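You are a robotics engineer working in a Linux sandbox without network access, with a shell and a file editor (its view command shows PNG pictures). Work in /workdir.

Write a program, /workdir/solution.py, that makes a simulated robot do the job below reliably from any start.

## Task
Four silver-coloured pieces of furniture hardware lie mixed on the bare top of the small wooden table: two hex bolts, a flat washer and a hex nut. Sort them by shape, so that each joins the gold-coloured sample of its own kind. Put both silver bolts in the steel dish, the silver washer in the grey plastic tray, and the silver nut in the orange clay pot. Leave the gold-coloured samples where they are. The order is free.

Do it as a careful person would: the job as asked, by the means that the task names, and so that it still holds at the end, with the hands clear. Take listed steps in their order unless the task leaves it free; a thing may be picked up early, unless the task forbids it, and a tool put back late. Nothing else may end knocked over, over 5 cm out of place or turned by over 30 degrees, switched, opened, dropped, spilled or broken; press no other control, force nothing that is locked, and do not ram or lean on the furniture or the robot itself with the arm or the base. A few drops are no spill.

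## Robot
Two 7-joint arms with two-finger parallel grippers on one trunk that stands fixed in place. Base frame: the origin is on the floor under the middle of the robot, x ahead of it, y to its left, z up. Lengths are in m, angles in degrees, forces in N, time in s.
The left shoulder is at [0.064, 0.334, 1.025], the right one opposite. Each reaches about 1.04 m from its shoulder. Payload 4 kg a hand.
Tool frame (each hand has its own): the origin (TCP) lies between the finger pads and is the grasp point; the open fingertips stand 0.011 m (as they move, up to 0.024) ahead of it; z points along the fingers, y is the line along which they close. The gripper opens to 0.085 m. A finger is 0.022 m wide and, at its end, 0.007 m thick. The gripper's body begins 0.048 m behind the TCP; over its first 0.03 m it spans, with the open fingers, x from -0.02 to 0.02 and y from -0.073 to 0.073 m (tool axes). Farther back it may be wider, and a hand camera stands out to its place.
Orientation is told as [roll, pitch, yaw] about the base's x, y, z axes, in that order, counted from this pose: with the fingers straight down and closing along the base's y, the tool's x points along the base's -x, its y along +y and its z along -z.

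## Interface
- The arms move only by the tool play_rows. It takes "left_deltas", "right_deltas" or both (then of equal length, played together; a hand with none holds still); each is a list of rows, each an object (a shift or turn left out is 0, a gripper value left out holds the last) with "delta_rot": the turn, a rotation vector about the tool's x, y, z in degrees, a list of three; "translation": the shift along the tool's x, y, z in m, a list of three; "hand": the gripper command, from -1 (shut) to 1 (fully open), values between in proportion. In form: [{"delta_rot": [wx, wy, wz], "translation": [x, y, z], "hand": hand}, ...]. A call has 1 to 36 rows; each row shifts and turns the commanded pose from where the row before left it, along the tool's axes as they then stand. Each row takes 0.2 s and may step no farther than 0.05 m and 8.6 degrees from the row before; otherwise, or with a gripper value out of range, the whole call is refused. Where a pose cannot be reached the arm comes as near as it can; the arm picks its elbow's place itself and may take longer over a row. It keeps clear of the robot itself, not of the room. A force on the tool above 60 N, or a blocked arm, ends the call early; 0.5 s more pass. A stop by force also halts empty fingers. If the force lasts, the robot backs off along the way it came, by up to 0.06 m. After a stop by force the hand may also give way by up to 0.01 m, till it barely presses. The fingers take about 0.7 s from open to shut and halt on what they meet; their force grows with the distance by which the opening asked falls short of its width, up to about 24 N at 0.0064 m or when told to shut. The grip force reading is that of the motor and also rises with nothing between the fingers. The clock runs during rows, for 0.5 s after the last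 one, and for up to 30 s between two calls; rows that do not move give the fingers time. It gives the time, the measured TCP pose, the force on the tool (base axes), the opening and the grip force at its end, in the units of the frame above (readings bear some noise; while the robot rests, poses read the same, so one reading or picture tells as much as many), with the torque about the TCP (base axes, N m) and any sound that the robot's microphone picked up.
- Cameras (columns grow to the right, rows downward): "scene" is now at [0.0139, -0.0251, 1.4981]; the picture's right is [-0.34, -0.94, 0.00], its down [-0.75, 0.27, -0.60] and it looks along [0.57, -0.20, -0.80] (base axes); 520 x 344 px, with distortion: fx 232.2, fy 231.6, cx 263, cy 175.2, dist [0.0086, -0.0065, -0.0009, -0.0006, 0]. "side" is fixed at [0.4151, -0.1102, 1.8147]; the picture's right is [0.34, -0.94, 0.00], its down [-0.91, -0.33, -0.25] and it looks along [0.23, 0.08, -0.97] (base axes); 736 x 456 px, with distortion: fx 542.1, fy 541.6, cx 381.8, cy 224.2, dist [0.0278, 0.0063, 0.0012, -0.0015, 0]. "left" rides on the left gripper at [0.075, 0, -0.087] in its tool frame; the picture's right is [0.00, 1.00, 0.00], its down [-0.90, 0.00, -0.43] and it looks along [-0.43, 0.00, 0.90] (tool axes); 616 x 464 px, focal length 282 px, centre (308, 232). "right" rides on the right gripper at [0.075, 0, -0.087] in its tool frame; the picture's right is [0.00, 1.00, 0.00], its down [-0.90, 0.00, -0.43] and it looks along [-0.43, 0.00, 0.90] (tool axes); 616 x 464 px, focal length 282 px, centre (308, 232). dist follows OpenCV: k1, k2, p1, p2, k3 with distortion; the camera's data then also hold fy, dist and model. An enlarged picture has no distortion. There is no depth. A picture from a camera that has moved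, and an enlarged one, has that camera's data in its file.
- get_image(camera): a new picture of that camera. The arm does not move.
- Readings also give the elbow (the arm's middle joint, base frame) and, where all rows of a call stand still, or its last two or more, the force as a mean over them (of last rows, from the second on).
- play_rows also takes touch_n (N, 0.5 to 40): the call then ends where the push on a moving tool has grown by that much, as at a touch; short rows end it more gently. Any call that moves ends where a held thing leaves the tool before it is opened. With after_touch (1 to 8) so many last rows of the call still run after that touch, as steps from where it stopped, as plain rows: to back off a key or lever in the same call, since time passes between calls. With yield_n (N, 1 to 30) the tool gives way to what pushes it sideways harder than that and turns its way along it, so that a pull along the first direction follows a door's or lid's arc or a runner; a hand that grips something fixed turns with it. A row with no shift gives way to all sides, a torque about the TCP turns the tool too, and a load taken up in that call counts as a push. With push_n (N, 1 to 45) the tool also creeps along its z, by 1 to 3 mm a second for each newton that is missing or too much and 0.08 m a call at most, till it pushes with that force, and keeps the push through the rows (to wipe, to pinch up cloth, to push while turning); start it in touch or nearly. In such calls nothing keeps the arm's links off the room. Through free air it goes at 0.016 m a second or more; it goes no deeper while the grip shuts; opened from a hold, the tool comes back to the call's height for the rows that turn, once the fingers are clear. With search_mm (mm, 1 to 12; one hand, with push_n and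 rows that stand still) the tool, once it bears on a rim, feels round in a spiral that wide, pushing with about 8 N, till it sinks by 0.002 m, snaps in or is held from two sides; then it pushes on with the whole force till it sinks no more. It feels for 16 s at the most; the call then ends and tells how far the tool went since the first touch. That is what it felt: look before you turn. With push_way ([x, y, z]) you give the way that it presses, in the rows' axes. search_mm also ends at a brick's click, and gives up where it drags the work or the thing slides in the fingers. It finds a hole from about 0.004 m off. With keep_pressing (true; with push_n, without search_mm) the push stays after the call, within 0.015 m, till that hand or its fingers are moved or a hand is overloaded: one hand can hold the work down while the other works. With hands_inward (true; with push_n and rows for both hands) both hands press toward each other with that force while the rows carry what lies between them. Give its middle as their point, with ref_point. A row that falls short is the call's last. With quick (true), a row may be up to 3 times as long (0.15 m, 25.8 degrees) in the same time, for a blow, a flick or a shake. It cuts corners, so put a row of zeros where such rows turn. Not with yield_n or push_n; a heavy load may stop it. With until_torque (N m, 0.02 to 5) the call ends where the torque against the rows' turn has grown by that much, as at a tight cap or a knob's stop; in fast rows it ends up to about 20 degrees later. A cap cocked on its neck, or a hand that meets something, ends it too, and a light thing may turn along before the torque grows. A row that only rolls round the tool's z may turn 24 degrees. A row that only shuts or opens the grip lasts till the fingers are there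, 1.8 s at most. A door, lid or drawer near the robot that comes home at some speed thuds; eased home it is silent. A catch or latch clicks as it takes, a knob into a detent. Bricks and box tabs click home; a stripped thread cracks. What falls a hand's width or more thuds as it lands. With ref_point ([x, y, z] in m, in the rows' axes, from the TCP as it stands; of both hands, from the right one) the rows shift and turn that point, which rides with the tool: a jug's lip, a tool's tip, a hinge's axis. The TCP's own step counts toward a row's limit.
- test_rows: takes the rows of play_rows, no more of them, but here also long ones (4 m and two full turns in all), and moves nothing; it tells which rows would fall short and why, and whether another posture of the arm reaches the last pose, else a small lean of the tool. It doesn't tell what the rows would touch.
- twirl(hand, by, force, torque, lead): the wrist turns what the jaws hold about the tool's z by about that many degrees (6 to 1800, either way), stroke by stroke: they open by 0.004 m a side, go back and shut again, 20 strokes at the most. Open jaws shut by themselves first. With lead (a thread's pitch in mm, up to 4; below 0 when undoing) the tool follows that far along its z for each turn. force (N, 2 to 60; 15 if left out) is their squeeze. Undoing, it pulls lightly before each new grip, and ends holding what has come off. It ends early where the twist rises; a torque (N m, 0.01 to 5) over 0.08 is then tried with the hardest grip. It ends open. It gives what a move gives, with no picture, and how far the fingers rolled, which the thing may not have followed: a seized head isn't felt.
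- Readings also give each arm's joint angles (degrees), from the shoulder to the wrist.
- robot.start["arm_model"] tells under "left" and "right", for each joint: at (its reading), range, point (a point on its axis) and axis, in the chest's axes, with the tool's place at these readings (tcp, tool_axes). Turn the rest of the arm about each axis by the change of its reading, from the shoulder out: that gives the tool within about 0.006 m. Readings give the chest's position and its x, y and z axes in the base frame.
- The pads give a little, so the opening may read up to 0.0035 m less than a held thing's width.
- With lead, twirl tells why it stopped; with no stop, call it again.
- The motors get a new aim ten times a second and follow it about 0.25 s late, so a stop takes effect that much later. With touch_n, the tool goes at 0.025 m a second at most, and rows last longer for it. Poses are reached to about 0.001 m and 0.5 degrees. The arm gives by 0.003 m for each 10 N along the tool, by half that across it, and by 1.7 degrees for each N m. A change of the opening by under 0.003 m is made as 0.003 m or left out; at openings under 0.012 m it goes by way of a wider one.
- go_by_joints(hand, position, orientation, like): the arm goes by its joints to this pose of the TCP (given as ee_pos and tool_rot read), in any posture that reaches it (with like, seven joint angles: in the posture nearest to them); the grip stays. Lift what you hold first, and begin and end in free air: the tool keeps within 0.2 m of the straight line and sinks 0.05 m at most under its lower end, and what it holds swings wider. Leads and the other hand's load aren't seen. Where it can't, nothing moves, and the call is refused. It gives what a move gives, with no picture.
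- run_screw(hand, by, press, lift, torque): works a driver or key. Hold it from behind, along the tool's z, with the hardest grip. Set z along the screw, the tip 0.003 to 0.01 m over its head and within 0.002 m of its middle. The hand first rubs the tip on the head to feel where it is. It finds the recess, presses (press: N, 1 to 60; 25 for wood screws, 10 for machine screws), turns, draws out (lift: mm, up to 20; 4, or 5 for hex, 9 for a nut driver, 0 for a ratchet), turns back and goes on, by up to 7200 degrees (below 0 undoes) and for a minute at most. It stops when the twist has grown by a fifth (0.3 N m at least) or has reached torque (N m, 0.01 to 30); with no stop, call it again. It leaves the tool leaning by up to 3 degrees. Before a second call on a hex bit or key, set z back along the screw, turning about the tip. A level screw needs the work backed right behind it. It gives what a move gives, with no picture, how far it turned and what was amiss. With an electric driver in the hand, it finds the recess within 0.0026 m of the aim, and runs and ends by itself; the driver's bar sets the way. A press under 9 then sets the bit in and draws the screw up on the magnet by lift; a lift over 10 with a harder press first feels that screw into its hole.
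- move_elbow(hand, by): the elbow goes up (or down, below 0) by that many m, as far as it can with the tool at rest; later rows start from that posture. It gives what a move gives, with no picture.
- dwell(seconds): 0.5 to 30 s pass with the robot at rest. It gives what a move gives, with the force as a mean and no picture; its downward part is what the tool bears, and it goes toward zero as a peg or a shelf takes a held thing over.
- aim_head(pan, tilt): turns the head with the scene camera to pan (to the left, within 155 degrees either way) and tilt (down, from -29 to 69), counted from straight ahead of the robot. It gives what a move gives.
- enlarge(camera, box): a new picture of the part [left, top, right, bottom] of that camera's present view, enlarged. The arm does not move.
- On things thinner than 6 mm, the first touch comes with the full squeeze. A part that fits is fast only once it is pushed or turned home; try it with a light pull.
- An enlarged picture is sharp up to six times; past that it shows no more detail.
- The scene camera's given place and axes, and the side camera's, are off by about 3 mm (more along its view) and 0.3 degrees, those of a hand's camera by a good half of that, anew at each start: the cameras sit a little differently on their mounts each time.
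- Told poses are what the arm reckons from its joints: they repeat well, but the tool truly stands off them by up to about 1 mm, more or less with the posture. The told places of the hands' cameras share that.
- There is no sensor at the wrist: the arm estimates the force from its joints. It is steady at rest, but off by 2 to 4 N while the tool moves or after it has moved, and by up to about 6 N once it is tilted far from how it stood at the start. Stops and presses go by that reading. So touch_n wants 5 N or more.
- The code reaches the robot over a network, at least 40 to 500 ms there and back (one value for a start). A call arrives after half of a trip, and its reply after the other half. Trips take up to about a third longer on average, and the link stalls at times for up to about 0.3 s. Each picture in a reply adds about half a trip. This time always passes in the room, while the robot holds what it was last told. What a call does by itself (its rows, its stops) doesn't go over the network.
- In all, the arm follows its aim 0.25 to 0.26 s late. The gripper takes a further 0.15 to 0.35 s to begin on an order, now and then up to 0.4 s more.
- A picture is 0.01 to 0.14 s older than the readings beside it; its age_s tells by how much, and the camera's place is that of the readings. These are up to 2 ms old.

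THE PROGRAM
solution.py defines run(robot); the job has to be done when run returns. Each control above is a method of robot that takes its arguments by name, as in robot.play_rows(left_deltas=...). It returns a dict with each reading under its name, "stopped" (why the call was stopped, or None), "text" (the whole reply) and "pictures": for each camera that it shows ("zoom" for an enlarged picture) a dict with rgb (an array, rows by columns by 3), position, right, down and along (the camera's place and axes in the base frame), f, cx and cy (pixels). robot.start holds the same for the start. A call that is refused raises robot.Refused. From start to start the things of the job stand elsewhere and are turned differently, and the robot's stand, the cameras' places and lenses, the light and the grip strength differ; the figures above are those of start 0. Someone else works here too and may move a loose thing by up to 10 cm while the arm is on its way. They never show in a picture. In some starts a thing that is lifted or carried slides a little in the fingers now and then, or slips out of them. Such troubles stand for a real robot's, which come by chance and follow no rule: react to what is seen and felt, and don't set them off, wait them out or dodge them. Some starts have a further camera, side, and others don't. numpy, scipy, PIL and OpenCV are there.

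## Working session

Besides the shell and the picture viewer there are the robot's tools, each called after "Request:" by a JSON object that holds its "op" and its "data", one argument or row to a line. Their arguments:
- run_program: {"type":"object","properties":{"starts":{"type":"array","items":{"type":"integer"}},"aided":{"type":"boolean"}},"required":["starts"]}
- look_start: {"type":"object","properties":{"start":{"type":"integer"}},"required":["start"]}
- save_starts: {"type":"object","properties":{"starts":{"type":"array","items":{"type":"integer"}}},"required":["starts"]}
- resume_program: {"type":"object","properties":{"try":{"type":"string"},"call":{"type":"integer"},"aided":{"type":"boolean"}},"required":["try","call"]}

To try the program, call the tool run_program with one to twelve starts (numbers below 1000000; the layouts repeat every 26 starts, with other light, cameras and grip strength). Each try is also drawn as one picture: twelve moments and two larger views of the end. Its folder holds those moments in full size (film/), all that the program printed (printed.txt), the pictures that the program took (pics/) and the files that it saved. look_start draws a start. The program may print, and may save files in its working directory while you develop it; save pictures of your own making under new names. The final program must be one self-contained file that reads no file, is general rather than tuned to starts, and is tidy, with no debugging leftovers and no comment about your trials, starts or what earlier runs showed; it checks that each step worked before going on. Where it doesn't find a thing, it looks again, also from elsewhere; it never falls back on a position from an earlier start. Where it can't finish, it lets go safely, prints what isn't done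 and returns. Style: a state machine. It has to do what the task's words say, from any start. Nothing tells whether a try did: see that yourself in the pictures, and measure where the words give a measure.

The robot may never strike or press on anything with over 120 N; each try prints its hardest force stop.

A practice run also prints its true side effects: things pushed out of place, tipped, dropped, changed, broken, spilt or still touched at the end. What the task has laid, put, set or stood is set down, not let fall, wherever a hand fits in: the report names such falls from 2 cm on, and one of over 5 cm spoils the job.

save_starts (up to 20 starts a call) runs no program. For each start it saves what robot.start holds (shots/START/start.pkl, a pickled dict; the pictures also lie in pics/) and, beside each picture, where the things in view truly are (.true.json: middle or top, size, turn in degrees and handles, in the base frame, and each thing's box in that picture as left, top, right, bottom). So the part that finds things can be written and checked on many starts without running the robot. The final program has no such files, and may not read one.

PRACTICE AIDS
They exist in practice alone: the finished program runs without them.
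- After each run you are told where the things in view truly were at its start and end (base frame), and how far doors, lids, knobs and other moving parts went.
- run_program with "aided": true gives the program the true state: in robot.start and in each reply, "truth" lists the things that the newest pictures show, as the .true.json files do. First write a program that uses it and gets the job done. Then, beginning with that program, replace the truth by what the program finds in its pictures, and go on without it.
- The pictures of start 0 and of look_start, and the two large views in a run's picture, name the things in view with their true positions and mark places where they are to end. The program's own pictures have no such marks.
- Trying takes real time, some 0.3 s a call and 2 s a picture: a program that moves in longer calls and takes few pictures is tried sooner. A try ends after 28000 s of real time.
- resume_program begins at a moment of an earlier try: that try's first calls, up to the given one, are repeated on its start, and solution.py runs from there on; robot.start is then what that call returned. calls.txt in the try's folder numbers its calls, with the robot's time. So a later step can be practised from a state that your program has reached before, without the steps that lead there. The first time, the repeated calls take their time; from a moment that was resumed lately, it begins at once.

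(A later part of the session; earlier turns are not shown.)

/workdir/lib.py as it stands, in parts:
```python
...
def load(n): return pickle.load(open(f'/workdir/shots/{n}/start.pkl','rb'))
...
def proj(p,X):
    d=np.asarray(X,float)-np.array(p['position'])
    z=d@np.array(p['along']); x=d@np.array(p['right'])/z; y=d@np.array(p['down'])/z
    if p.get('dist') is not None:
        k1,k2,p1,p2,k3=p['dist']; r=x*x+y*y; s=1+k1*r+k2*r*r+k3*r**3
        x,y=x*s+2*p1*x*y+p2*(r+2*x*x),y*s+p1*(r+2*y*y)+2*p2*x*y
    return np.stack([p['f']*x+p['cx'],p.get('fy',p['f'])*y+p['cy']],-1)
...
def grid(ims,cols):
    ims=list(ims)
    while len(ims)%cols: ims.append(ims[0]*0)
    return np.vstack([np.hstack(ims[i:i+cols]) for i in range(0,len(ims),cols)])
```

View /workdir/v/o.png

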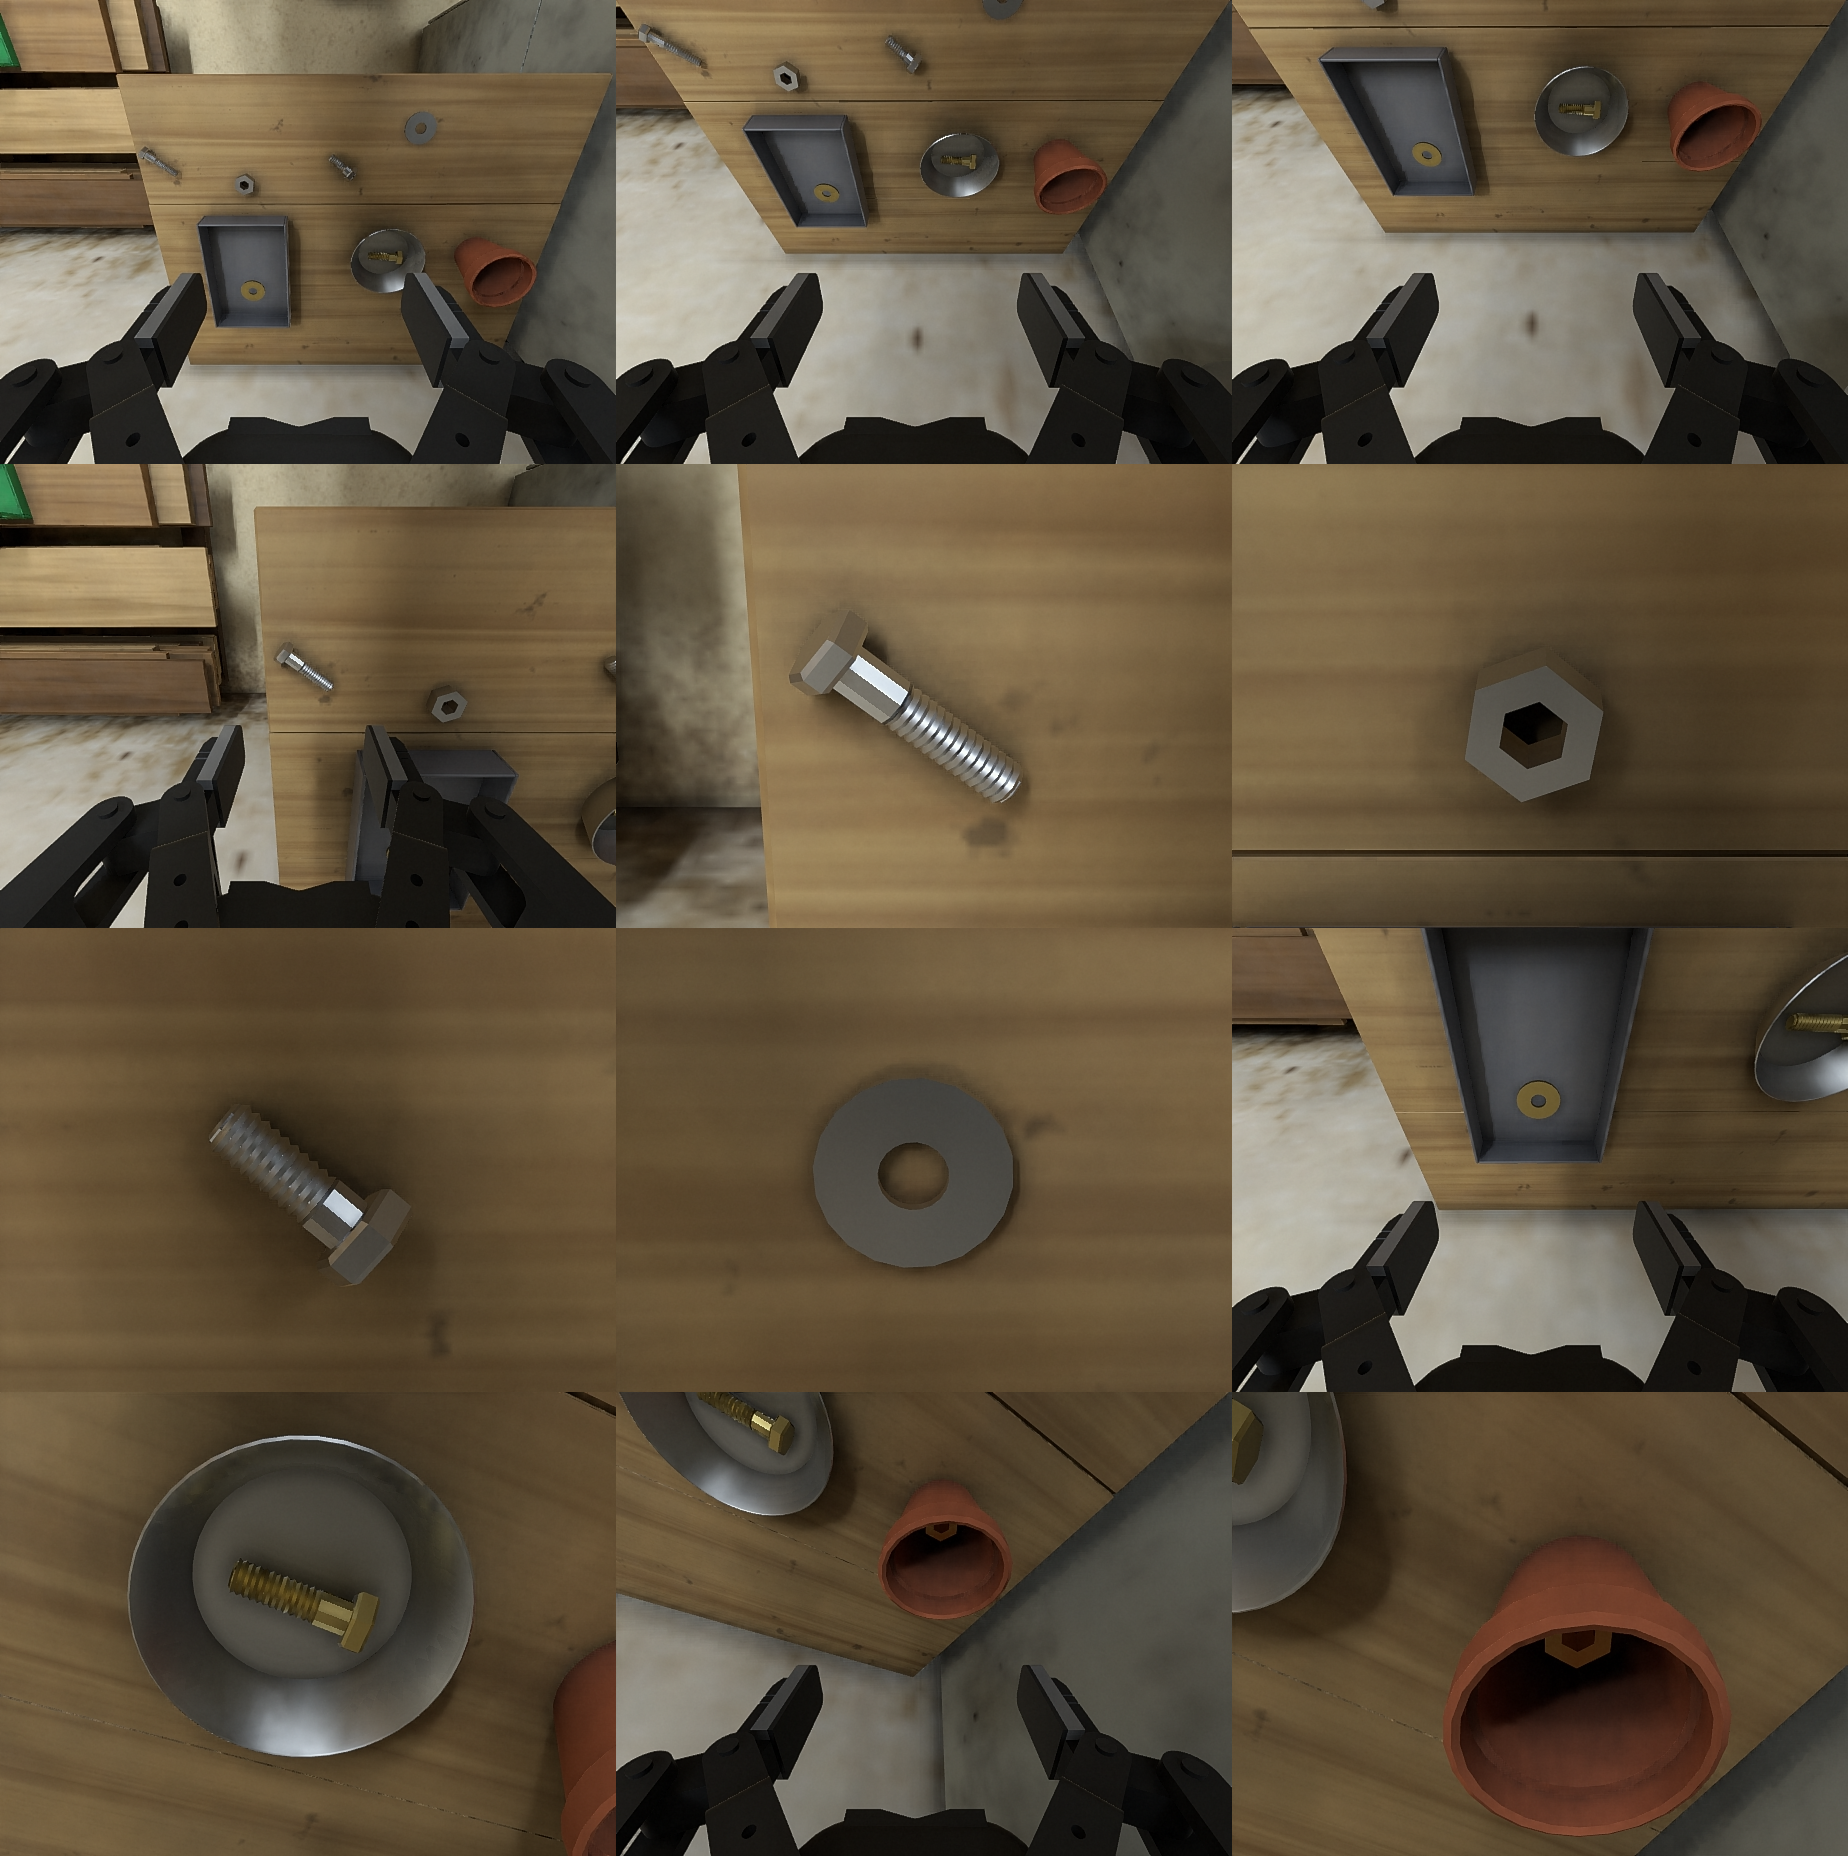

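View /workdir/v/o2.png

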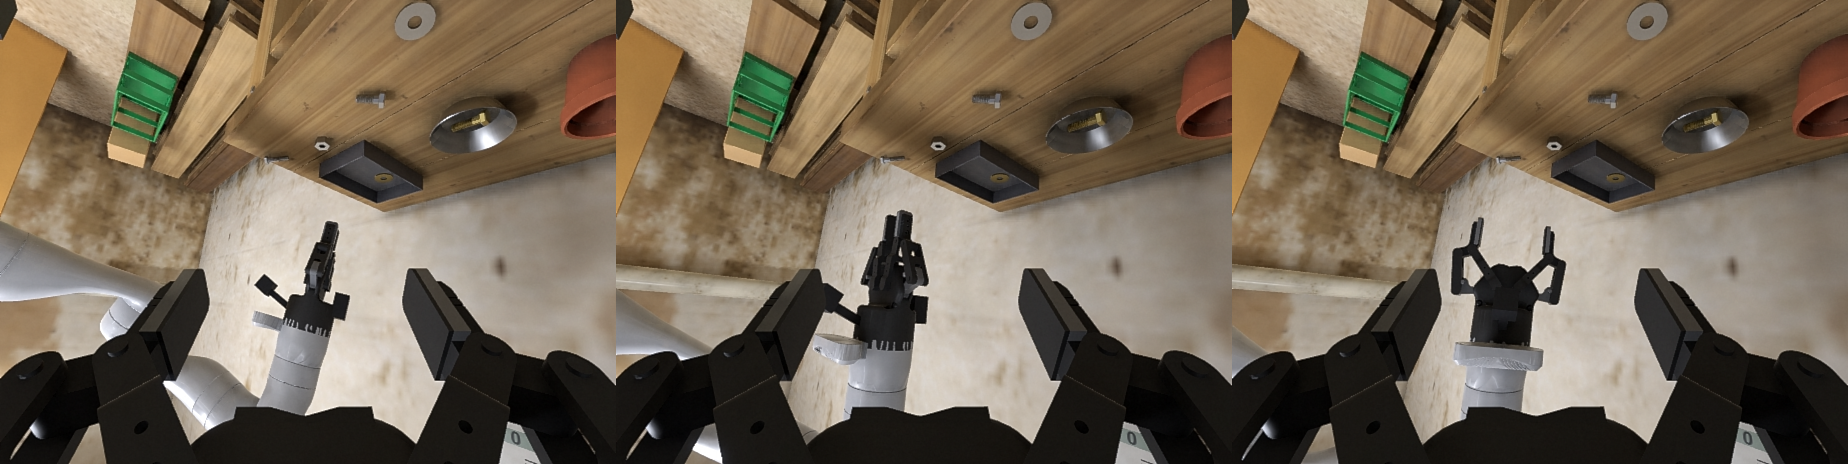

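```bash
cd /workdir; cat > kin.py <<'E'
import numpy as np
from scipy.spatial.transform import Rotation as Rot
R0=np.diag([-1.,1,-1])
def E(*e): return Rot.from_euler('xyz',e,degrees=True).as_matrix()@R0
class Kin:
    def __init__(s,start,h):
        m=start['arm_model'][h]; c=np.array(start['chest position'])
        s.at=np.radians(m['at']); s.pt=np.array(m['point'])+c; s.ax=np.array(m['axis']); s.ax/=np.linalg.norm(s.ax,axis=1)[:,None]
        s.tcp=np.array(m['tcp'])+c; s.R=np.array(m['tool_axes']).T; s.lim=np.radians(m['range'])
    def fk(s,q):
        R=np.eye(3);t=np.zeros(3);P=[];A=[]
        for p,a,d in zip(s.pt,s.ax,q-s.at):
            P.append(R@p+t);A.append(R@a)
            Ri=Rot.from_rotvec(a*d).as_matrix(); t=t+R@(p-Ri@p); R=R@Ri
        return R@s.tcp+t,R@s.R,np.array(P),np.array(A)
    def ik(s,q,p,R,W=np.ones(7)):
        for _ in range(30):
            p0,Ra,P,A=s.fk(q); e=np.r_[p-p0,Rot.from_matrix(R@Ra.T).as_rotvec()]
            if np.abs(e).max()<1e-4: break
            J=np.vstack([np.cross(A,p0-P).T,A.T])
            q=q+W*(J.T@np.linalg.solve((J*W)@J.T+1e-4*np.eye(6),e))
        return q
    def go(s,q,p,R,n=12,**k):
        p0,Ra,_,_=s.fk(q); w=Rot.from_matrix(Ra.T@R).as_rotvec()
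        for i in range(1,n+1): q=s.ik(q,p0+(np.array(p)-p0)*i/n,Ra@Rot.from_rotvec(w*i/n).as_matrix(),**k)
        return q
E
python3 - <<'E'
from lib import *; from kin import *; import re
s=load(0); K=Kin(s,'right'); q=np.radians(s['right_joint angles'])
for l in open('runs/003_start0/printed.txt'):
    if not l.startswith('goal'): continue
    v=[json.loads(x) for x in re.findall(r'\[[-\d., ]+\]',l)]
    if 'left' in l:
        L=Kin(s,'left'); print('L',np.degrees(L.go(np.radians(s['left_joint angles']),v[1],E(*v[2]))).round(1),v[3]); continue
    qq=K.go(q,v[1],E(*v[2])); q=np.radians(v[3])
    print((np.degrees(qq)-v[3]).round(1),(K.fk(q)[0]-v[1]).round(4),(K.fk(q)[2][3]-v[4]).round(3))
for n in range(40):
    s=load(n); print(n,np.round(s['left_joint angles']).astype(int),np.round(s['right_joint angles']).astype(int))
E
cat > solution.py <<'E'
import numpy as np, pickle, time
from scipy.spatial.transform import Rotation as Rot
R0=np.diag([-1.,1,-1])
def E(*e): return Rot.from_euler('xyz',e,degrees=True).as_matrix()@R0
def run(robot):
    S=dict(last=robot.start); pics={}
    def pose(h):
        r=S['last']; return np.array(r[h+'_ee_pos']),E(*r[h+'_tool_rot'])
    cmd={h:pose(h) for h in ('left','right')}
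    def rep(tag,h,r):
        S['last']=r
        print(tag,'->',r[h+'_ee_pos'],r[h+'_tool_rot'],r[h+'_joint angles'],r[h+'_ft_force'],r[h+'_opening'],r[h+'_finger_force'],r['stopped'],r['t'])
    def move(p,R=None,hand=None,h='right',step=.03,**kw):
        p0,Ra=cmd[h]; R=Ra if R is None else R
        p=p0 if p is None else np.array(p)
        w=Rot.from_matrix(Ra.T@R).as_rotvec(); d=p-p0
        n=int(max(1,np.ceil(np.linalg.norm(d)/step),np.ceil(np.degrees(np.linalg.norm(w))/8)))
        rows=[]
        for i in range(n):
            Ri=Ra@Rot.from_rotvec(w*i/n).as_matrix()
            row=dict(translation=(Ri.T@d/n).tolist(),delta_rot=np.degrees(w/n).tolist())
            if hand is not None: row['hand']=hand/.0425-1
            rows.append(row)
        r=robot.play_rows(**{h+'_deltas':rows},**kw); rep(p.round(4),h,r)
        cmd[h]=pose(h) if r['stopped'] else (p,R)
        if kw: print([l for l in r['text'].split('\n') if not l.startswith(('left','right','chest','head'))])
    def pic(name,cam,box=None):
        r=robot.get_image(camera=cam) if box is None else robot.enlarge(camera=cam,box=box)
        p=list(r['pictures'].values())[0]; p['tool']=pose('right'); p['open']=S['last']['right_opening']; pics[name]=p
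    move([.22,.2,1.3],E(0,-15,-30),h='left')
    move([.7,-.1,1.25],E(0,-90,0))
    c=robot.start['pictures']['side']; d=np.array([.62,-.1,1.25])-c['position']
    u=c['cx']+c['f']*(d@c['right'])/(d@c['along']); v=c['cy']+c['f']*(d@c['down'])/(d@c['along'])
    box=[int(u-160),int(max(0,v-130)),int(u+160),int(v+130)]
    move(None,E(0,-110,0))
    for w in (.085,.05,.024,0.0):
        move(None,hand=w); pic(f'f{w}','side',box); pic(f'h{w}','right')
    move(None,E(0,-110,0)@Rot.from_euler('z',90,degrees=True).as_matrix(),hand=.024); pic('s','side',box)
    move(None,E(0,-90,0))
    move([.55,-.17,1.0],E(0,0,-30)); move([.55,-.17,.85],E(0,0,-150))
    for w in (.05,.024):
        move([.55,-.17,.83],hand=w); move([.55,-.17,.81],step=.002,touch_n=6); rep('dwell','right',robot.dwell(seconds=.5))
        for i in range(5): move(cmd['right'][0]+[0,0,.0007])
        move([.55,-.17,.85])
    # bolt
    move([.61,-.102,.87],E(0,0,-129),hand=.035); move([.61,-.102,.826]); move(None,hand=0); move([.61,-.102,.87]); pic('heldbolt','right'); move([.61,-.102,.8265]); move(None,hand=.03); move([.61,-.102,.87])
    # washer
    move([.562,-.003,.87],E(0,0,-150),hand=.052); move([.562,-.003,.828]); move([.562,-.003,.81],step=.002,touch_n=6); move(cmd['right'][0]+[0,0,.002]);move(None,hand=0); move([.562,-.003,.87]); pic('heldwasher','right'); move([.562,-.003,.824]); move(None,hand=.05); move([.562,-.003,.87])
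    # nut
    move([.634,-.235,.87],E(0,0,-190),hand=.04); move([.634,-.235,.829]); move(None,hand=0); move([.634,-.235,.95]); pic('heldnut','right'); move([.634,-.235,.8295]); move(None,hand=.03); move([.634,-.235,.95])
    pickle.dump(pics,open('pics.pkl','wb'))
E
```

```text
[-0.2  0.2 -0.9  0.1  0.7  0.1 -0.3] [ 0.     -0.0003  0.0002] [ 0. -0.  0.]
[-0.2  0.1 -0.5  0.1  0.4  0.1 -0.3] [ 0.0004  0.     -0.0003] [ 0. -0.  0.]
[ 0.4 -0.4  1.3  0.1 -1.  -0.4  0.4] [ 0.0003 -0.0007 -0.    ] [-0.    -0.001 -0.   ]
[-0.1 -0.  -0.1  0.1  0.  -0.1 -0.2] [ 0.0004 -0.      0.0001] [ 0.    -0.     0.001]
[-0.2  0.2 -0.5  0.2  0.5  0.  -0.3] [ 0.0003 -0.0001  0.0007] [-0.  0.  0.]
[-0.3  0.1 -0.7  0.2  0.6  0.  -0.3] [-0.0003  0.0001 -0.0001] [ 0.    -0.001 -0.   ]
[ 0.3 -0.2  0.7 -0.  -0.7 -0.2  0.3] [ 0.0004 -0.0008 -0.0001] [0.    0.    0.001]
[-0.3  0.3 -1.2  0.1  1.3  0.3 -0.5] [ 0.0001 -0.0002  0.0002] [ 0.  0. -0.]
[ 0.  -0.1  0.5  0.2 -0.5 -0.2  0. ] [ 0.0003 -0.0005 -0.    ] [0.    0.    0.001]
[-0.1  0.1 -0.5 -0.1  0.5  0.2 -0.2] [-0.0002  0.0002 -0.0004] [ 0.001 -0.    -0.   ]
[ -0.7 -27.3  53.9  -0.1 -47.8 -33.7  14.9] [-0.0001  0.0006 -0.    ] [-0.     0.001  0.   ]
L [ 37.4  -3.   13.9 120.  -53.4  30.5 245.9] [-43.1, 44.3, -112.5, 118.1, 68.9, 41.7, 133.6]
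[  4.6  14.5 -23.3   0.3  18.5  18.7  -8.5] [0.0005 0.0004 0.0003] [ 0. -0.  0.]
[ 0.   0.1 -0.1 -0.   0.1  0.1 -0.1] [0.0001 0.0002 0.0004] [-0. -0.  0.]
0 [ 41  13   1  75   0  92 140] [-33  16 -68  80  14  93 147]
1 [ 36  11  -4  75   1  94 140] [-48  33 -90  81  33  98 143]
2 [ 18  20 -20  68   7  93 144] [110 -23  70  88  22 100 142]
3 [  2  17 -34  76  10  90 145] [-48  18 -85  86  18  92 144]
4 [ -41    7   17   64   -2  109 -123] [-38  21 -80  82  21  94 140]
5 [  2  18 -36  74  11  91 144] [-36  15 -69  82  14  92 148]
6 [ -6  15 -40  78  10  90 147] [-29  15 -64  78  14  95 147]
7 [ 13  22 -28  77  10  83 140] [120 -28  71  89  27 100 134]
8 [  6  15 -25  80   6  87 149] [-21  15 -56  78  12  93 147]
9 [ 28   8  -9  78   1  94 143] [122 -36  78  87  36  99 141]
10 [ 32   6  -3  72   0 102 146] [ -5  14 -37  74   8  95 150]
11 [ 14  19 -24  69   8  94 144] [113 -31  62  90  28 104 133]
12 [ -28   -2   -7   81    0  102 -159] [ 48  22   0  75   0  83 132]
13 [ 30   6  -5  77   0  97 145] [ 27  -2   0  81   0 101 153]
14 [ 33   5   1  73   0 102 147] [-20  15 -54  80  12  91 148]
15 [ 14  20 -24  75   8  87 143] [-27  22 -69  86  20  86 138]
16 [ 27   0  -3  82   0  97 151] [ -4  18 -41  82  12  85 144]
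17 [  5  20 -34  78  11  86 142] [-39  21 -81  82  21  94 140]
18 [ 41  14   0  72   0  95 139] [-43  30 -81  83  30  91 144]
19 [ 55 -16  26 109   7  85 150] [ 43  18  -1  80   0  82 135]
20 [ -9  17 -45  80  12  88 145] [ -4  15 -37  78   9  90 148]
21 [ 10  -1   3  81   0 100 172] [ 41  14   0  73   0  93 139]
22 [ 27   8 -11  77   2  95 142] [-22  15 -56  78  12  93 147]
23 [ 27   9 -12  72   2  99 142] [ 34   1   4  80   0 100 150]
24 [ 40  15  -2  64   0 101 138] [111 -22  71  85  21 102 143]
25 [  9  20 -30  75  10  87 142] [ 32  -2   5  82   0 100 152]
26 [ 17  22 -25  67   9  93 141] [118 -33  81  89  32  96 145]
27 [ 19  22 -20  70   7  89 142] [111 -22  70  85  22 102 142]
28 [ 28  11 -13  73   3  96 139] [  42   22   72   84  -21   89 -151]
29 [  8  16 -25  71   7  94 148] [-51  20 -91  83  20  97 143]
30 [  5  13 -25  74   6  94 152] [-35  22 -79  84  22  92 138]
31 [ 30   9  -7  73   1  98 143] [-46  22 -89  84  22  95 140]
32 [-10  18 -48  82  13  85 143] [-46  23 -89  88  23  91 138]
33 [ 17  18 -16  77   5  86 147] [-46  19 -85  79  19  99 144]
34 [ 29  10 -10  73   2  98 142] [-43  29 -80  80  29  94 146]
35 [ 43  15   3  65  -1 100 140] [-19  13 -51  73  10  98 150]
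36 [ 25   3  -7  75   0 102 148] [ 33   5   0  74   0 101 147]
37 [ 39  10   1  78   0  92 142] [124 -30  74  91  29  97 131]
38 [ -28   -3   -5   81    0  102 -158] [ 47  20   1  73   0  87 134]
39 [ 37   6   3  78   0  96 146] [131 -31  73  80  30 107 129]
```

Request:
{"op": "run_program", "data": {
  "starts": [0],
  "aided": true
}}

```text
start 0: the program ran to its end; ended at 83 s after 64 calls; force stops 0; side effects: none; picture: runs/004_start0/film.png
truly, at the start (base frame, m): hex bolt middle [0.61, -0.102, 0.81], turned -129.0 degrees; steel parts dish middle [0.747, -0.03, 0.816], turned -90.0 degrees; hex bolt middle [0.605, -0.347, 0.808], turned 51.0 degrees; flat washer middle [0.562, -0.003, 0.801], turned 48.0 degrees; mini paint tray middle [0.777, -0.24, 0.817], turned -90.0 degrees; hex nut middle [0.634, -0.235, 0.806], turned 110.0 degrees; clay pot middle [0.747, 0.11, 0.839], turned -90.0 degrees; furnace service switch middle [0.262, 0.315, 0.865], turned to 25.0 degrees (shut -25.0, open 25.0)
truly, at the end (base frame, m): hex bolt middle [0.66, -0.027, 0.81], turned -129.0 degrees; steel parts dish middle [0.747, -0.03, 0.816], turned -90.0 degrees; hex bolt middle [0.605, -0.347, 0.808], turned 51.0 degrees; flat washer middle [0.562, -0.003, 0.801], turned 48.0 degrees; mini paint tray middle [0.777, -0.24, 0.817], turned -90.0 degrees; hex nut middle [0.634, -0.235, 0.806], turned 110.0 degrees; clay pot middle [0.747, 0.11, 0.839], turned -90.0 degrees; flat washer middle [0.817, -0.24, 0.804], turned -90.0 degrees; hex bolt middle [0.747, -0.03, 0.814], turned -90.0 degrees; hex nut middle [0.747, 0.11, 0.811], turned -90.0 degrees
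truly, parts that move: furnace service switch turns from -25 (shut) to 25 (open) degrees: 25 at the start, 25 to 25 on the way, 25 at the end; gas alarm test key slides from 0 (shut) to 4 (open) mm: -0 at the start, -0 to -0 on the way, -0 at the end
.0, 2.1, 0.3] 0.0519 0.0 None 61.8
[ 0.562 -0.003  0.81 ] -> [0.562, -0.0035, 0.8206] [0.1, 0.1, -149.9] [25.3, 52.4, -15.9, 68.9, 14.5, 60.5, -12.3] [-0.7, -1.5, 2.0] 0.0519 0.1 stopped in row 6 (right hand): the force on the tool changed by as much as was asked; the commanded pose now lies on the row's line, as far along as the tool got 63.7
['t: 63.7', "stopped in row 6 (right hand): the force on the tool changed by as much as was asked; the commanded pose now lies on the row's line, as far along as the tool got"]
[ 0.562  -0.0035  0.8226] -> [0.5622, -0.0031, 0.8228] [0.1, 0.2, -149.9] [25.3, 52.2, -15.9, 68.9, 14.5, 60.6, -12.3] [0.7, -0.7, 0.9] 0.0519 0.1 None 64.6
[ 0.562  -0.0035  0.8226] -> [0.5622, -0.0032, 0.8229] [0.1, 0.2, -149.9] [25.3, 52.2, -15.9, 68.9, 14.5, 60.6, -12.3] [0.7, -0.7, 0.9] 0.04 23.5 None 66.3
[ 0.562 -0.003  0.87 ] -> [0.5621, -0.0025, 0.8696] [0.1, 0.1, -149.9] [25.3, 49.2, -16.4, 65.7, 13.5, 66.8, -11.5] [0.0, 0.9, 0.2] 0.04 23.7 None 67.4
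[ 0.562 -0.003  0.824] -> [0.562, -0.0025, 0.8243] [0.1, 0.3, -149.9] [25.5, 52.0, -15.6, 68.8, 14.2, 60.7, -12.1] [1.5, 0.6, 0.8] 0.04 24.1 None 68.8
[ 0.562 -0.003  0.824] -> [0.5619, -0.0029, 0.8241] [0.1, 0.2, -149.9] [25.5, 52.0, -15.6, 68.8, 14.2, 60.7, -12.1] [1.7, -0.2, 1.1] 0.0504 0.0 None 70.1
[ 0.562 -0.003  0.87 ] -> [0.5623, -0.0024, 0.8697] [0.1, 0.2, -149.9] [25.4, 49.0, -16.1, 65.9, 13.3, 66.5, -11.4] [0.3, -1.0, -0.9] 0.0504 0.1 None 71.2
[ 0.634 -0.235  0.87 ] -> [0.634, -0.2347, 0.8707] [0.1, -0.2, 169.6] [6.2, 46.0, -6.1, 70.3, 4.9, 64.2, -23.0] [0.0, 3.2, -0.9] 0.0405 0.1 None 73.7
[ 0.634 -0.235  0.829] -> [0.634, -0.2347, 0.8288] [0.3, -0.2, 169.7] [6.5, 48.9, -5.7, 72.8, 5.2, 58.8, -23.2] [0.9, 1.9, 1.3] 0.0405 0.1 None 74.7
[ 0.634 -0.235  0.829] -> [0.6339, -0.235, 0.8288] [-0.2, -0.1, 169.7] [6.1, 48.7, -6.0, 73.2, 4.9, 58.3, -22.9] [-0.4, 2.0, 0.4] 0.0244 23.7 None 76.0
[ 0.634 -0.235  0.95 ] -> [0.6333, -0.2349, 0.95] [0.1, 0.1, 169.7] [5.7, 41.6, -7.5, 63.6, 5.2, 75.0, -23.0] [-1.1, 0.2, 0.0] 0.0244 23.5 None 77.7
[ 0.634  -0.235   0.8295] -> [0.6331, -0.2343, 0.83] [0.1, 0.1, 169.7] [6.0, 48.5, -6.5, 73.4, 5.8, 58.3, -23.7] [0.5, 2.2, 2.2] 0.0244 24.9 None 79.7
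[ 0.634  -0.235   0.8295] -> [0.6329, -0.2343, 0.8295] [0.1, 0.1, 169.7] [6.0, 48.6, -6.5, 73.5, 5.8, 58.3, -23.7] [1.1, 0.7, 2.2] 0.0304 0.1 None 81.0
[ 0.634 -0.235  0.95 ] -> [0.6335, -0.2347, 0.9503] [0.1, 0.1, 169.7] [6.1, 41.5, -6.7, 63.7, 4.7, 75.0, -22.6] [1.0, 1.7, 1.2] 0.0304 0.0 None 82.7
```

```bash
cd /workdir
head -42 runs/004_start0/printed.txt | cut -c1-175; python3 - <<'E'
from lib import *
P=pickle.load(open('runs/004_start0/pics.pkl','rb'))
ims=[]
for k in ['f0.085','f0.05','f0.024','s']:
    p=P[k]; o,R=p['tool']; res=.0004
    a=np.arange(-.11,.11,res); z=np.arange(-.21,.04,res)
    X=o+a[None,:,None]*R[:,0 if k=='s' else 1]+z[:,None,None]*R[:,2]
    uv=proj(p,X).astype(np.float32); im=cv2.remap(p['rgb'],uv[...,0],uv[...,1],cv2.INTER_LINEAR)[:,:,::-1]
    im=np.uint8(255*(im/255.)**.6).copy()
    for zz in np.arange(-.2,.04,.02):
        r=int(round((zz+.21)/res)); cv2.putText(im,f'{zz*1000:.0f}',(0,r+4),0,.4,(0,0,255))
        for aa in np.arange(-.1,.11,.02): cv2.circle(im,(int(round((aa+.11)/res)),r),2,(0,255,0),-1)
    for aa in np.arange(-.1,.11,.02): cv2.putText(im,f'{aa*1000:.0f}',(int(round((aa+.11)/res))-10,620),0,.4,(0,0,255))
    ims.append(im)
cv2.imwrite('v/o.png',grid(ims,2))
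E
```

```text
[0.22 0.2  1.3 ] -> [0.2197, 0.2005, 1.2999] [-0.1, -15.3, -30.1] [43.1, -18.8, -0.3, 74.9, 3.4, 108.9, 168.3] [0.7, -0.1, -1.0] 0.0851 0.1 None 2.6
[ 0.7  -0.1   1.25] -> [0.6997, -0.0995, 1.2499] [-26.0, -89.8, 25.8] [16.7, 21.4, -24.4, 102.9, 127.8, 53.3, 48.8] [-0.8, 3.1, 0.1] 0.0851 0.0 None 6.9
[ 0.7  -0.1   1.25] -> [0.6998, -0.101, 1.2501] [179.9, -70.0, 180.0] [18.9, 32.9, -20.5, 108.6, 150.7, 81.3, 30.3] [0.6, 4.9, 1.8] 0.0851 0.1 None 8.3
[ 0.7  -0.1   1.25] -> [0.7, -0.1008, 1.2499] [180.0, -69.9, 179.8] [19.0, 33.0, -20.4, 108.5, 150.7, 81.6, 30.4] [0.0, 6.6, 1.2] 0.0851 0.1 None 9.2
[ 0.7  -0.1   1.25] -> [0.7004, -0.1, 1.2504] [180.0, -69.9, 179.8] [19.1, 33.1, -20.4, 108.4, 150.6, 81.5, 30.5] [-0.5, 4.6, 1.1] 0.0499 0.0 None 12.0
[ 0.7  -0.1   1.25] -> [0.6993, -0.0996, 1.2502] [180.0, -69.9, 179.8] [19.2, 33.0, -20.4, 108.5, 150.5, 81.6, 30.5] [0.9, 4.9, 0.5] 0.024 0.0 None 13.9
[ 0.7  -0.1   1.25] -> [0.6994, -0.0996, 1.2501] [180.0, -69.9, 179.8] [19.2, 33.0, -20.4, 108.5, 150.5, 81.6, 30.5] [0.9, 4.9, 0.5] 0.0 18.0 None 15.9
[ 0.7  -0.1   1.25] -> [0.6996, -0.1003, 1.2503] [109.9, 0.0, -90.0] [2.7, 40.1, -46.4, 108.1, 157.0, 88.3, -45.5] [0.3, 5.2, 1.0] 0.024 0.0 None 19.6
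[ 0.7  -0.1   1.25] -> [0.6995, -0.099, 1.2502] [-95.6, -90.0, 95.7] [16.2, 21.6, -25.2, 103.0, 128.3, 53.6, 48.6] [1.5, 4.2, 0.8] 0.024 0.0 None 23.0
[ 0.55 -0.17  1.  ] -> [0.5499, -0.1701, 0.9999] [0.0, 0.0, -29.8] [-8.7, 39.2, -51.6, 73.2, 30.1, 81.3, 109.5] [2.0, 1.5, 1.4] 0.024 0.0 None 26.3
[ 0.55 -0.17  0.85] -> [0.5505, -0.1703, 0.8498] [0.1, 0.0, -150.0] [7.4, 40.8, -17.6, 87.7, 14.4, 53.7, 0.5] [0.3, 2.0, 2.6] 0.024 0.1 None 30.3
[ 0.55 -0.17  0.83] -> [0.5504, -0.1707, 0.8296] [0.1, -0.1, -150.0] [7.7, 42.6, -17.0, 88.8, 14.9, 51.0, 0.1] [0.2, -0.7, -0.4] 0.0499 0.1 None 31.6
[ 0.55 -0.17  0.81] -> [0.5507, -0.1707, 0.8209] [0.0, -0.1, -150.0] [7.8, 43.4, -16.8, 89.1, 15.1, 49.9, 0.0] [0.5, 3.3, 1.5] 0.0499 0.1 stopped in row 7 (right hand): the fo
['t: 33.6', "stopped in row 7 (right hand): the force on the tool changed by as much as was asked; the commanded pose now lies on the row's line, as far along as the tool got"
dwell -> [0.5507, -0.1706, 0.8209] [0.1, -0.1, -150.0] [7.8, 43.3, -16.8, 89.1, 15.1, 49.9, -0.1] [0.4, 3.3, 0.9] 0.0499 0.1 None 34.8
[ 0.5507 -0.1707  0.8216] -> [0.5507, -0.1706, 0.8209] [0.1, -0.1, -150.0] [7.8, 43.3, -16.8, 89.1, 15.1, 49.9, -0.1] [0.4, 3.4, 0.9] 0.0499 0.0 None 35.7
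[ 0.5507 -0.1707  0.8223] -> [0.5504, -0.1708, 0.822] [0.1, -0.1, -150.0] [7.8, 43.2, -16.8, 89.1, 15.1, 50.0, -0.1] [0.1, 3.2, 0.4] 0.0499 0.1 None 36.6
[ 0.5507 -0.1707  0.823 ] -> [0.5506, -0.1709, 0.8233] [0.1, -0.1, -150.0] [7.8, 43.1, -16.8, 89.1, 15.1, 50.2, 0.0] [-1.5, 2.2, 1.6] 0.0499 0.1 None 37.5
[ 0.5507 -0.1707  0.8237] -> [0.5506, -0.1709, 0.8232] [0.1, -0.1, -150.0] [7.8, 43.1, -16.8, 89.1, 15.1, 50.2, 0.0] [-1.4, 2.2, 1.6] 0.0499 0.0 None 38.4
[ 0.5507 -0.1707  0.8244] -> [0.5505, -0.1707, 0.8244] [0.1, -0.1, -150.0] [7.8, 43.0, -16.9, 89.0, 15.0, 50.3, 0.0] [1.4, 2.7, 1.5] 0.0499 0.0 None 39.2
[ 0.55 -0.17  0.85] -> [0.5496, -0.1699, 0.8503] [0.1, 0.0, -150.0] [7.5, 40.7, -17.5, 87.8, 14.2, 53.7, 0.5] [-2.0, 3.3, 0.3] 0.0499 0.0 None 40.3
[ 0.55 -0.17  0.83] -> [0.549, -0.1698, 0.8298] [0.1, -0.1, -150.0] [7.9, 42.4, -16.9, 89.0, 14.7, 50.9, 0.0] [1.4, 0.2, 3.0] 0.024 0.1 None 41.6
[ 0.55 -0.17  0.81] -> [0.5496, -0.1699, 0.824] [0.0, -0.1, -150.0] [8.0, 43.0, -16.7, 89.2, 14.8, 50.2, 0.0] [-1.1, 1.2, 2.0] 0.024 0.0 stopped in row 7 (right hand): the for
['t: 43.6', "stopped in row 7 (right hand): the force on the tool changed by as much as was asked; the commanded pose now lies on the row's line, as far along as the tool got"
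dwell -> [0.5498, -0.1698, 0.824] [0.1, -0.1, -150.0] [8.0, 43.0, -16.7, 89.2, 14.9, 50.1, 0.0] [-0.7, 1.6, 1.2] 0.024 0.0 None 44.8
[ 0.5496 -0.1699  0.8247] -> [0.5498, -0.1698, 0.824] [0.1, -0.1, -150.0] [8.0, 43.0, -16.7, 89.2, 14.9, 50.1, 0.0] [-0.7, 1.6, 1.1] 0.024 0.1 None 45.7
[ 0.5496 -0.1699  0.8254] -> [0.5497, -0.17, 0.8248] [0.1, -0.1, -150.0] [8.0, 42.9, -16.7, 89.1, 14.8, 50.3, 0.0] [-0.1, 2.7, 1.6] 0.024 0.1 None 46.6
[ 0.5496 -0.1699  0.8261] -> [0.5498, -0.1698, 0.8262] [0.1, -0.1, -150.0] [8.0, 42.8, -16.7, 89.1, 14.8, 50.4, 0.0] [1.8, 2.6, 1.5] 0.024 0.1 None 47.5
[ 0.5496 -0.1699  0.8268] -> [0.5498, -0.1698, 0.826] [0.1, -0.1, -150.0] [8.0, 42.8, -16.7, 89.1, 14.8, 50.4, 0.0] [1.7, 2.5, 1.5] 0.024 0.2 None 48.4
[ 0.5496 -0.1699  0.8275] -> [0.5497, -0.1699, 0.8271] [0.1, -0.1, -150.0] [8.0, 42.7, -16.7, 89.0, 14.8, 50.5, 0.1] [1.0, 2.6, 0.5] 0.024 0.0 None 49.3
[ 0.55 -0.17  0.85] -> [0.5498, -0.1703, 0.85] [0.1, 0.0, -150.0] [7.6, 40.7, -17.3, 87.8, 14.0, 53.6, 0.7] [-0.7, 0.4, 1.1] 0.024 0.1 None 50.2
[ 0.61  -0.102  0.87 ] -> [0.6092, -0.1018, 0.8696] [-0.1, -0.2, -128.9] [12.2, 49.5, -21.8, 66.5, 17.9, 67.3, 17.2] [0.3, 2.5, 1.2] 0.0348 0.1 None 51.7
[ 0.61  -0.102  0.826] -> [0.6093, -0.1021, 0.8252] [0.0, -0.1, -128.9] [12.4, 52.4, -20.8, 69.3, 18.7, 61.6, 16.4] [1.5, 2.0, 3.1] 0.0348 0.0 None 52.8
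[ 0.61  -0.102  0.826] -> [0.6097, -0.1023, 0.8257] [0.0, -0.1, -129.0] [12.4, 52.4, -20.8, 69.2, 18.7, 61.7, 16.5] [0.9, 0.4, 1.1] 0.0 19.3 None 54.2
[ 0.61  -0.102  0.87 ] -> [0.6093, -0.1023, 0.869] [0.0, 0.0, -129.0] [12.2, 49.4, -21.5, 66.8, 17.6, 66.8, 17.3] [0.2, -0.1, -0.8] 0.0 19.5 None 55.4
[ 0.61   -0.102   0.8265] -> [0.6099, -0.102, 0.8266] [0.1, 0.1, -129.0] [12.5, 52.2, -20.5, 69.5, 18.5, 61.3, 16.5] [1.7, -0.8, 2.2] 0.0 19.4 None 56.8
[ 0.61   -0.102   0.8265] -> [0.6097, -0.1022, 0.8265] [0.1, 0.0, -129.0] [12.5, 52.2, -20.5, 69.6, 18.5, 61.3, 16.5] [1.8, -0.5, 1.0] 0.0299 0.0 None 58.1
[ 0.61  -0.102  0.87 ] -> [0.6103, -0.1025, 0.8699] [0.1, 0.1, -129.0] [12.3, 49.3, -21.2, 66.8, 17.4, 66.8, 17.5] [-1.1, 1.7, -0.6] 0.0299 0.1 None 59.2
[ 0.562 -0.003  0.87 ] -> [0.5626, -0.0032, 0.869] [0.2, 0.2, -150.1] [25.8, 49.0, -15.3, 65.9, 12.8, 66.5, -11.3] [0.8, 1.8, 2.9] 0.0519 0.1 None 60.7
[ 0.562 -0.003  0.828] -> [0.5626, -0.0025, 0.8269] [0.1, 0.2, -149.9] [25.3, 52.0, -16.0, 68.4, 14.5, 61.3, -12.3] [1.0, 2.1, 0.3] 0.0519 0.0 None 61.8
[ 0.562 -0.003  0.81 ] -> [0.562, -0.0035, 0.8206] [0.1, 0.1, -149.9] [25.3, 52.4, -15.9, 68.9, 14.5, 60.5, -12.3] [-0.7, -1.5, 2.0] 0.0519 0.1 stopped in row 6 (right hand): 
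['t: 63.7', "stopped in row 6 (right hand): the force on the tool changed by as much as was asked; the commanded pose now lies on the row's line, as far along as the tool got"
```

View /workdir/v/o.png

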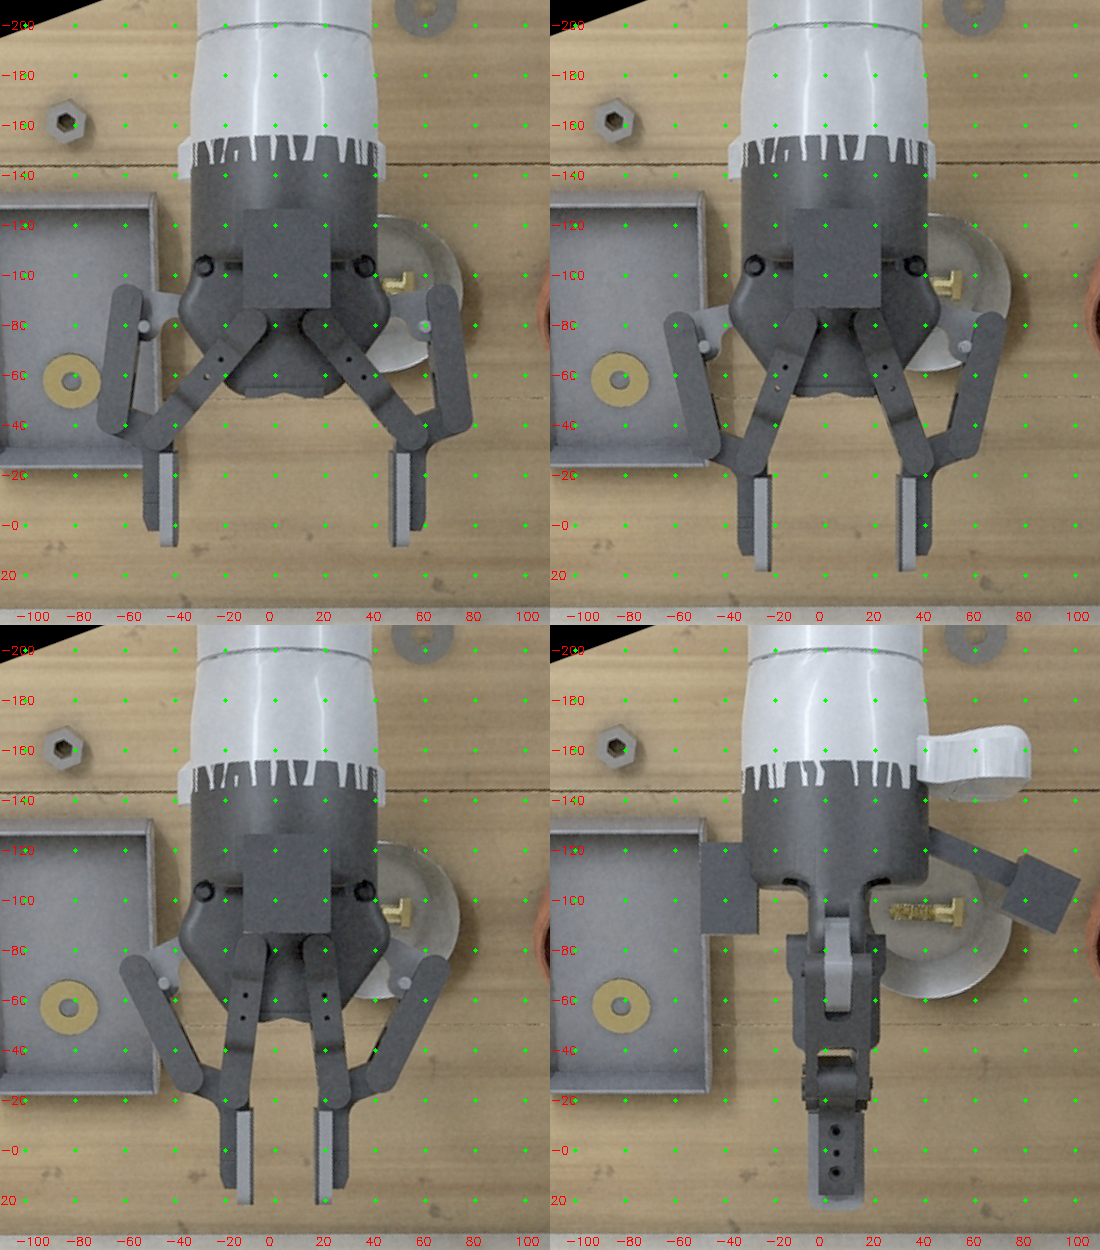

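```bash
cd /workdir
python3 - <<'E'
s=open('solution.py').read()
head=s[:s.index("    move([.22,.2,1.3]")]
open('head.txt','w').write(head)
open('solution.py','w').write(head+'''
    def find(name,near):
        r=robot.get_image(camera='side')['truth']+robot.get_image(camera='right')['truth']+robot.get_image(camera='left')['truth']
        t=min((t for t in r if t['name']==name),key=lambda t:np.linalg.norm(np.array(t['centre'][:2])-near)); print(t); return t
    L=dict(h='left')
    move([.53,.265,.95],E(0,0,0),hand=.024,**L); pic('potl','left'); pic('potlz','left',[178,130,438,330])
    for w in (.012,.024,.030,.04):
        c=find('clay pot',[.53,.265])['centre']
        move([c[0],c[1],.90],hand=w,**L); move([c[0],c[1],.845],step=.002,touch_n=6,**L); move([c[0],c[1],.92],**L)
    find('clay pot',[.53,.265])
    move([.53,.125,.92],hand=.06,**L); pic('dishl','left')
    for w in (.05,.06,.07,.08,.085):
        c=find('steel parts dish',[.53,.125])['centre']
        move([c[0],c[1],.86],E(0,0,-90),hand=w,**L); move([c[0],c[1],.81],step=.002,touch_n=6,**L); move([c[0],c[1],.87],**L)
    move([.45,.2,1.0],E(0,0,-30),**L)
    move([.22,.2,1.3],E(0,-15,-30),**L)
    r=robot.go_by_joints(hand='right',position=[.42,-.15,1.1],orientation=[0,0,-160],like=[25,20,0,80,0,80,0]); rep('joints','right',r); print(r['text'][-300:]); cmd['right']=pose('right')
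    for near,turn in (([.359,-.027],0),([.359,-.027],90),([.271,.114],0),([.271,.114],90)):
        t=find('hex bolt',near); c=t['centre']; yaw=(t['yaw']+turn+230)%180-230
        move([c[0],c[1],.87],E(0,0,yaw),hand=.035+turn/3000)
        t=find('hex bolt',near); c=t['centre']
        move([c[0],c[1],.85]); move([c[0],c[1],.826]); move(None,hand=0); move([c[0],c[1],.87]); pic(f'held{near[0]}{turn}','right'); find('hex bolt',near); move([c[0],c[1],.83]); move(None,hand=.035+turn/3000); move([c[0],c[1],.9]); find('hex bolt',near)
    pickle.dump(pics,open('pics.pkl','wb'))
''')
E
```

```text
(no output)
```

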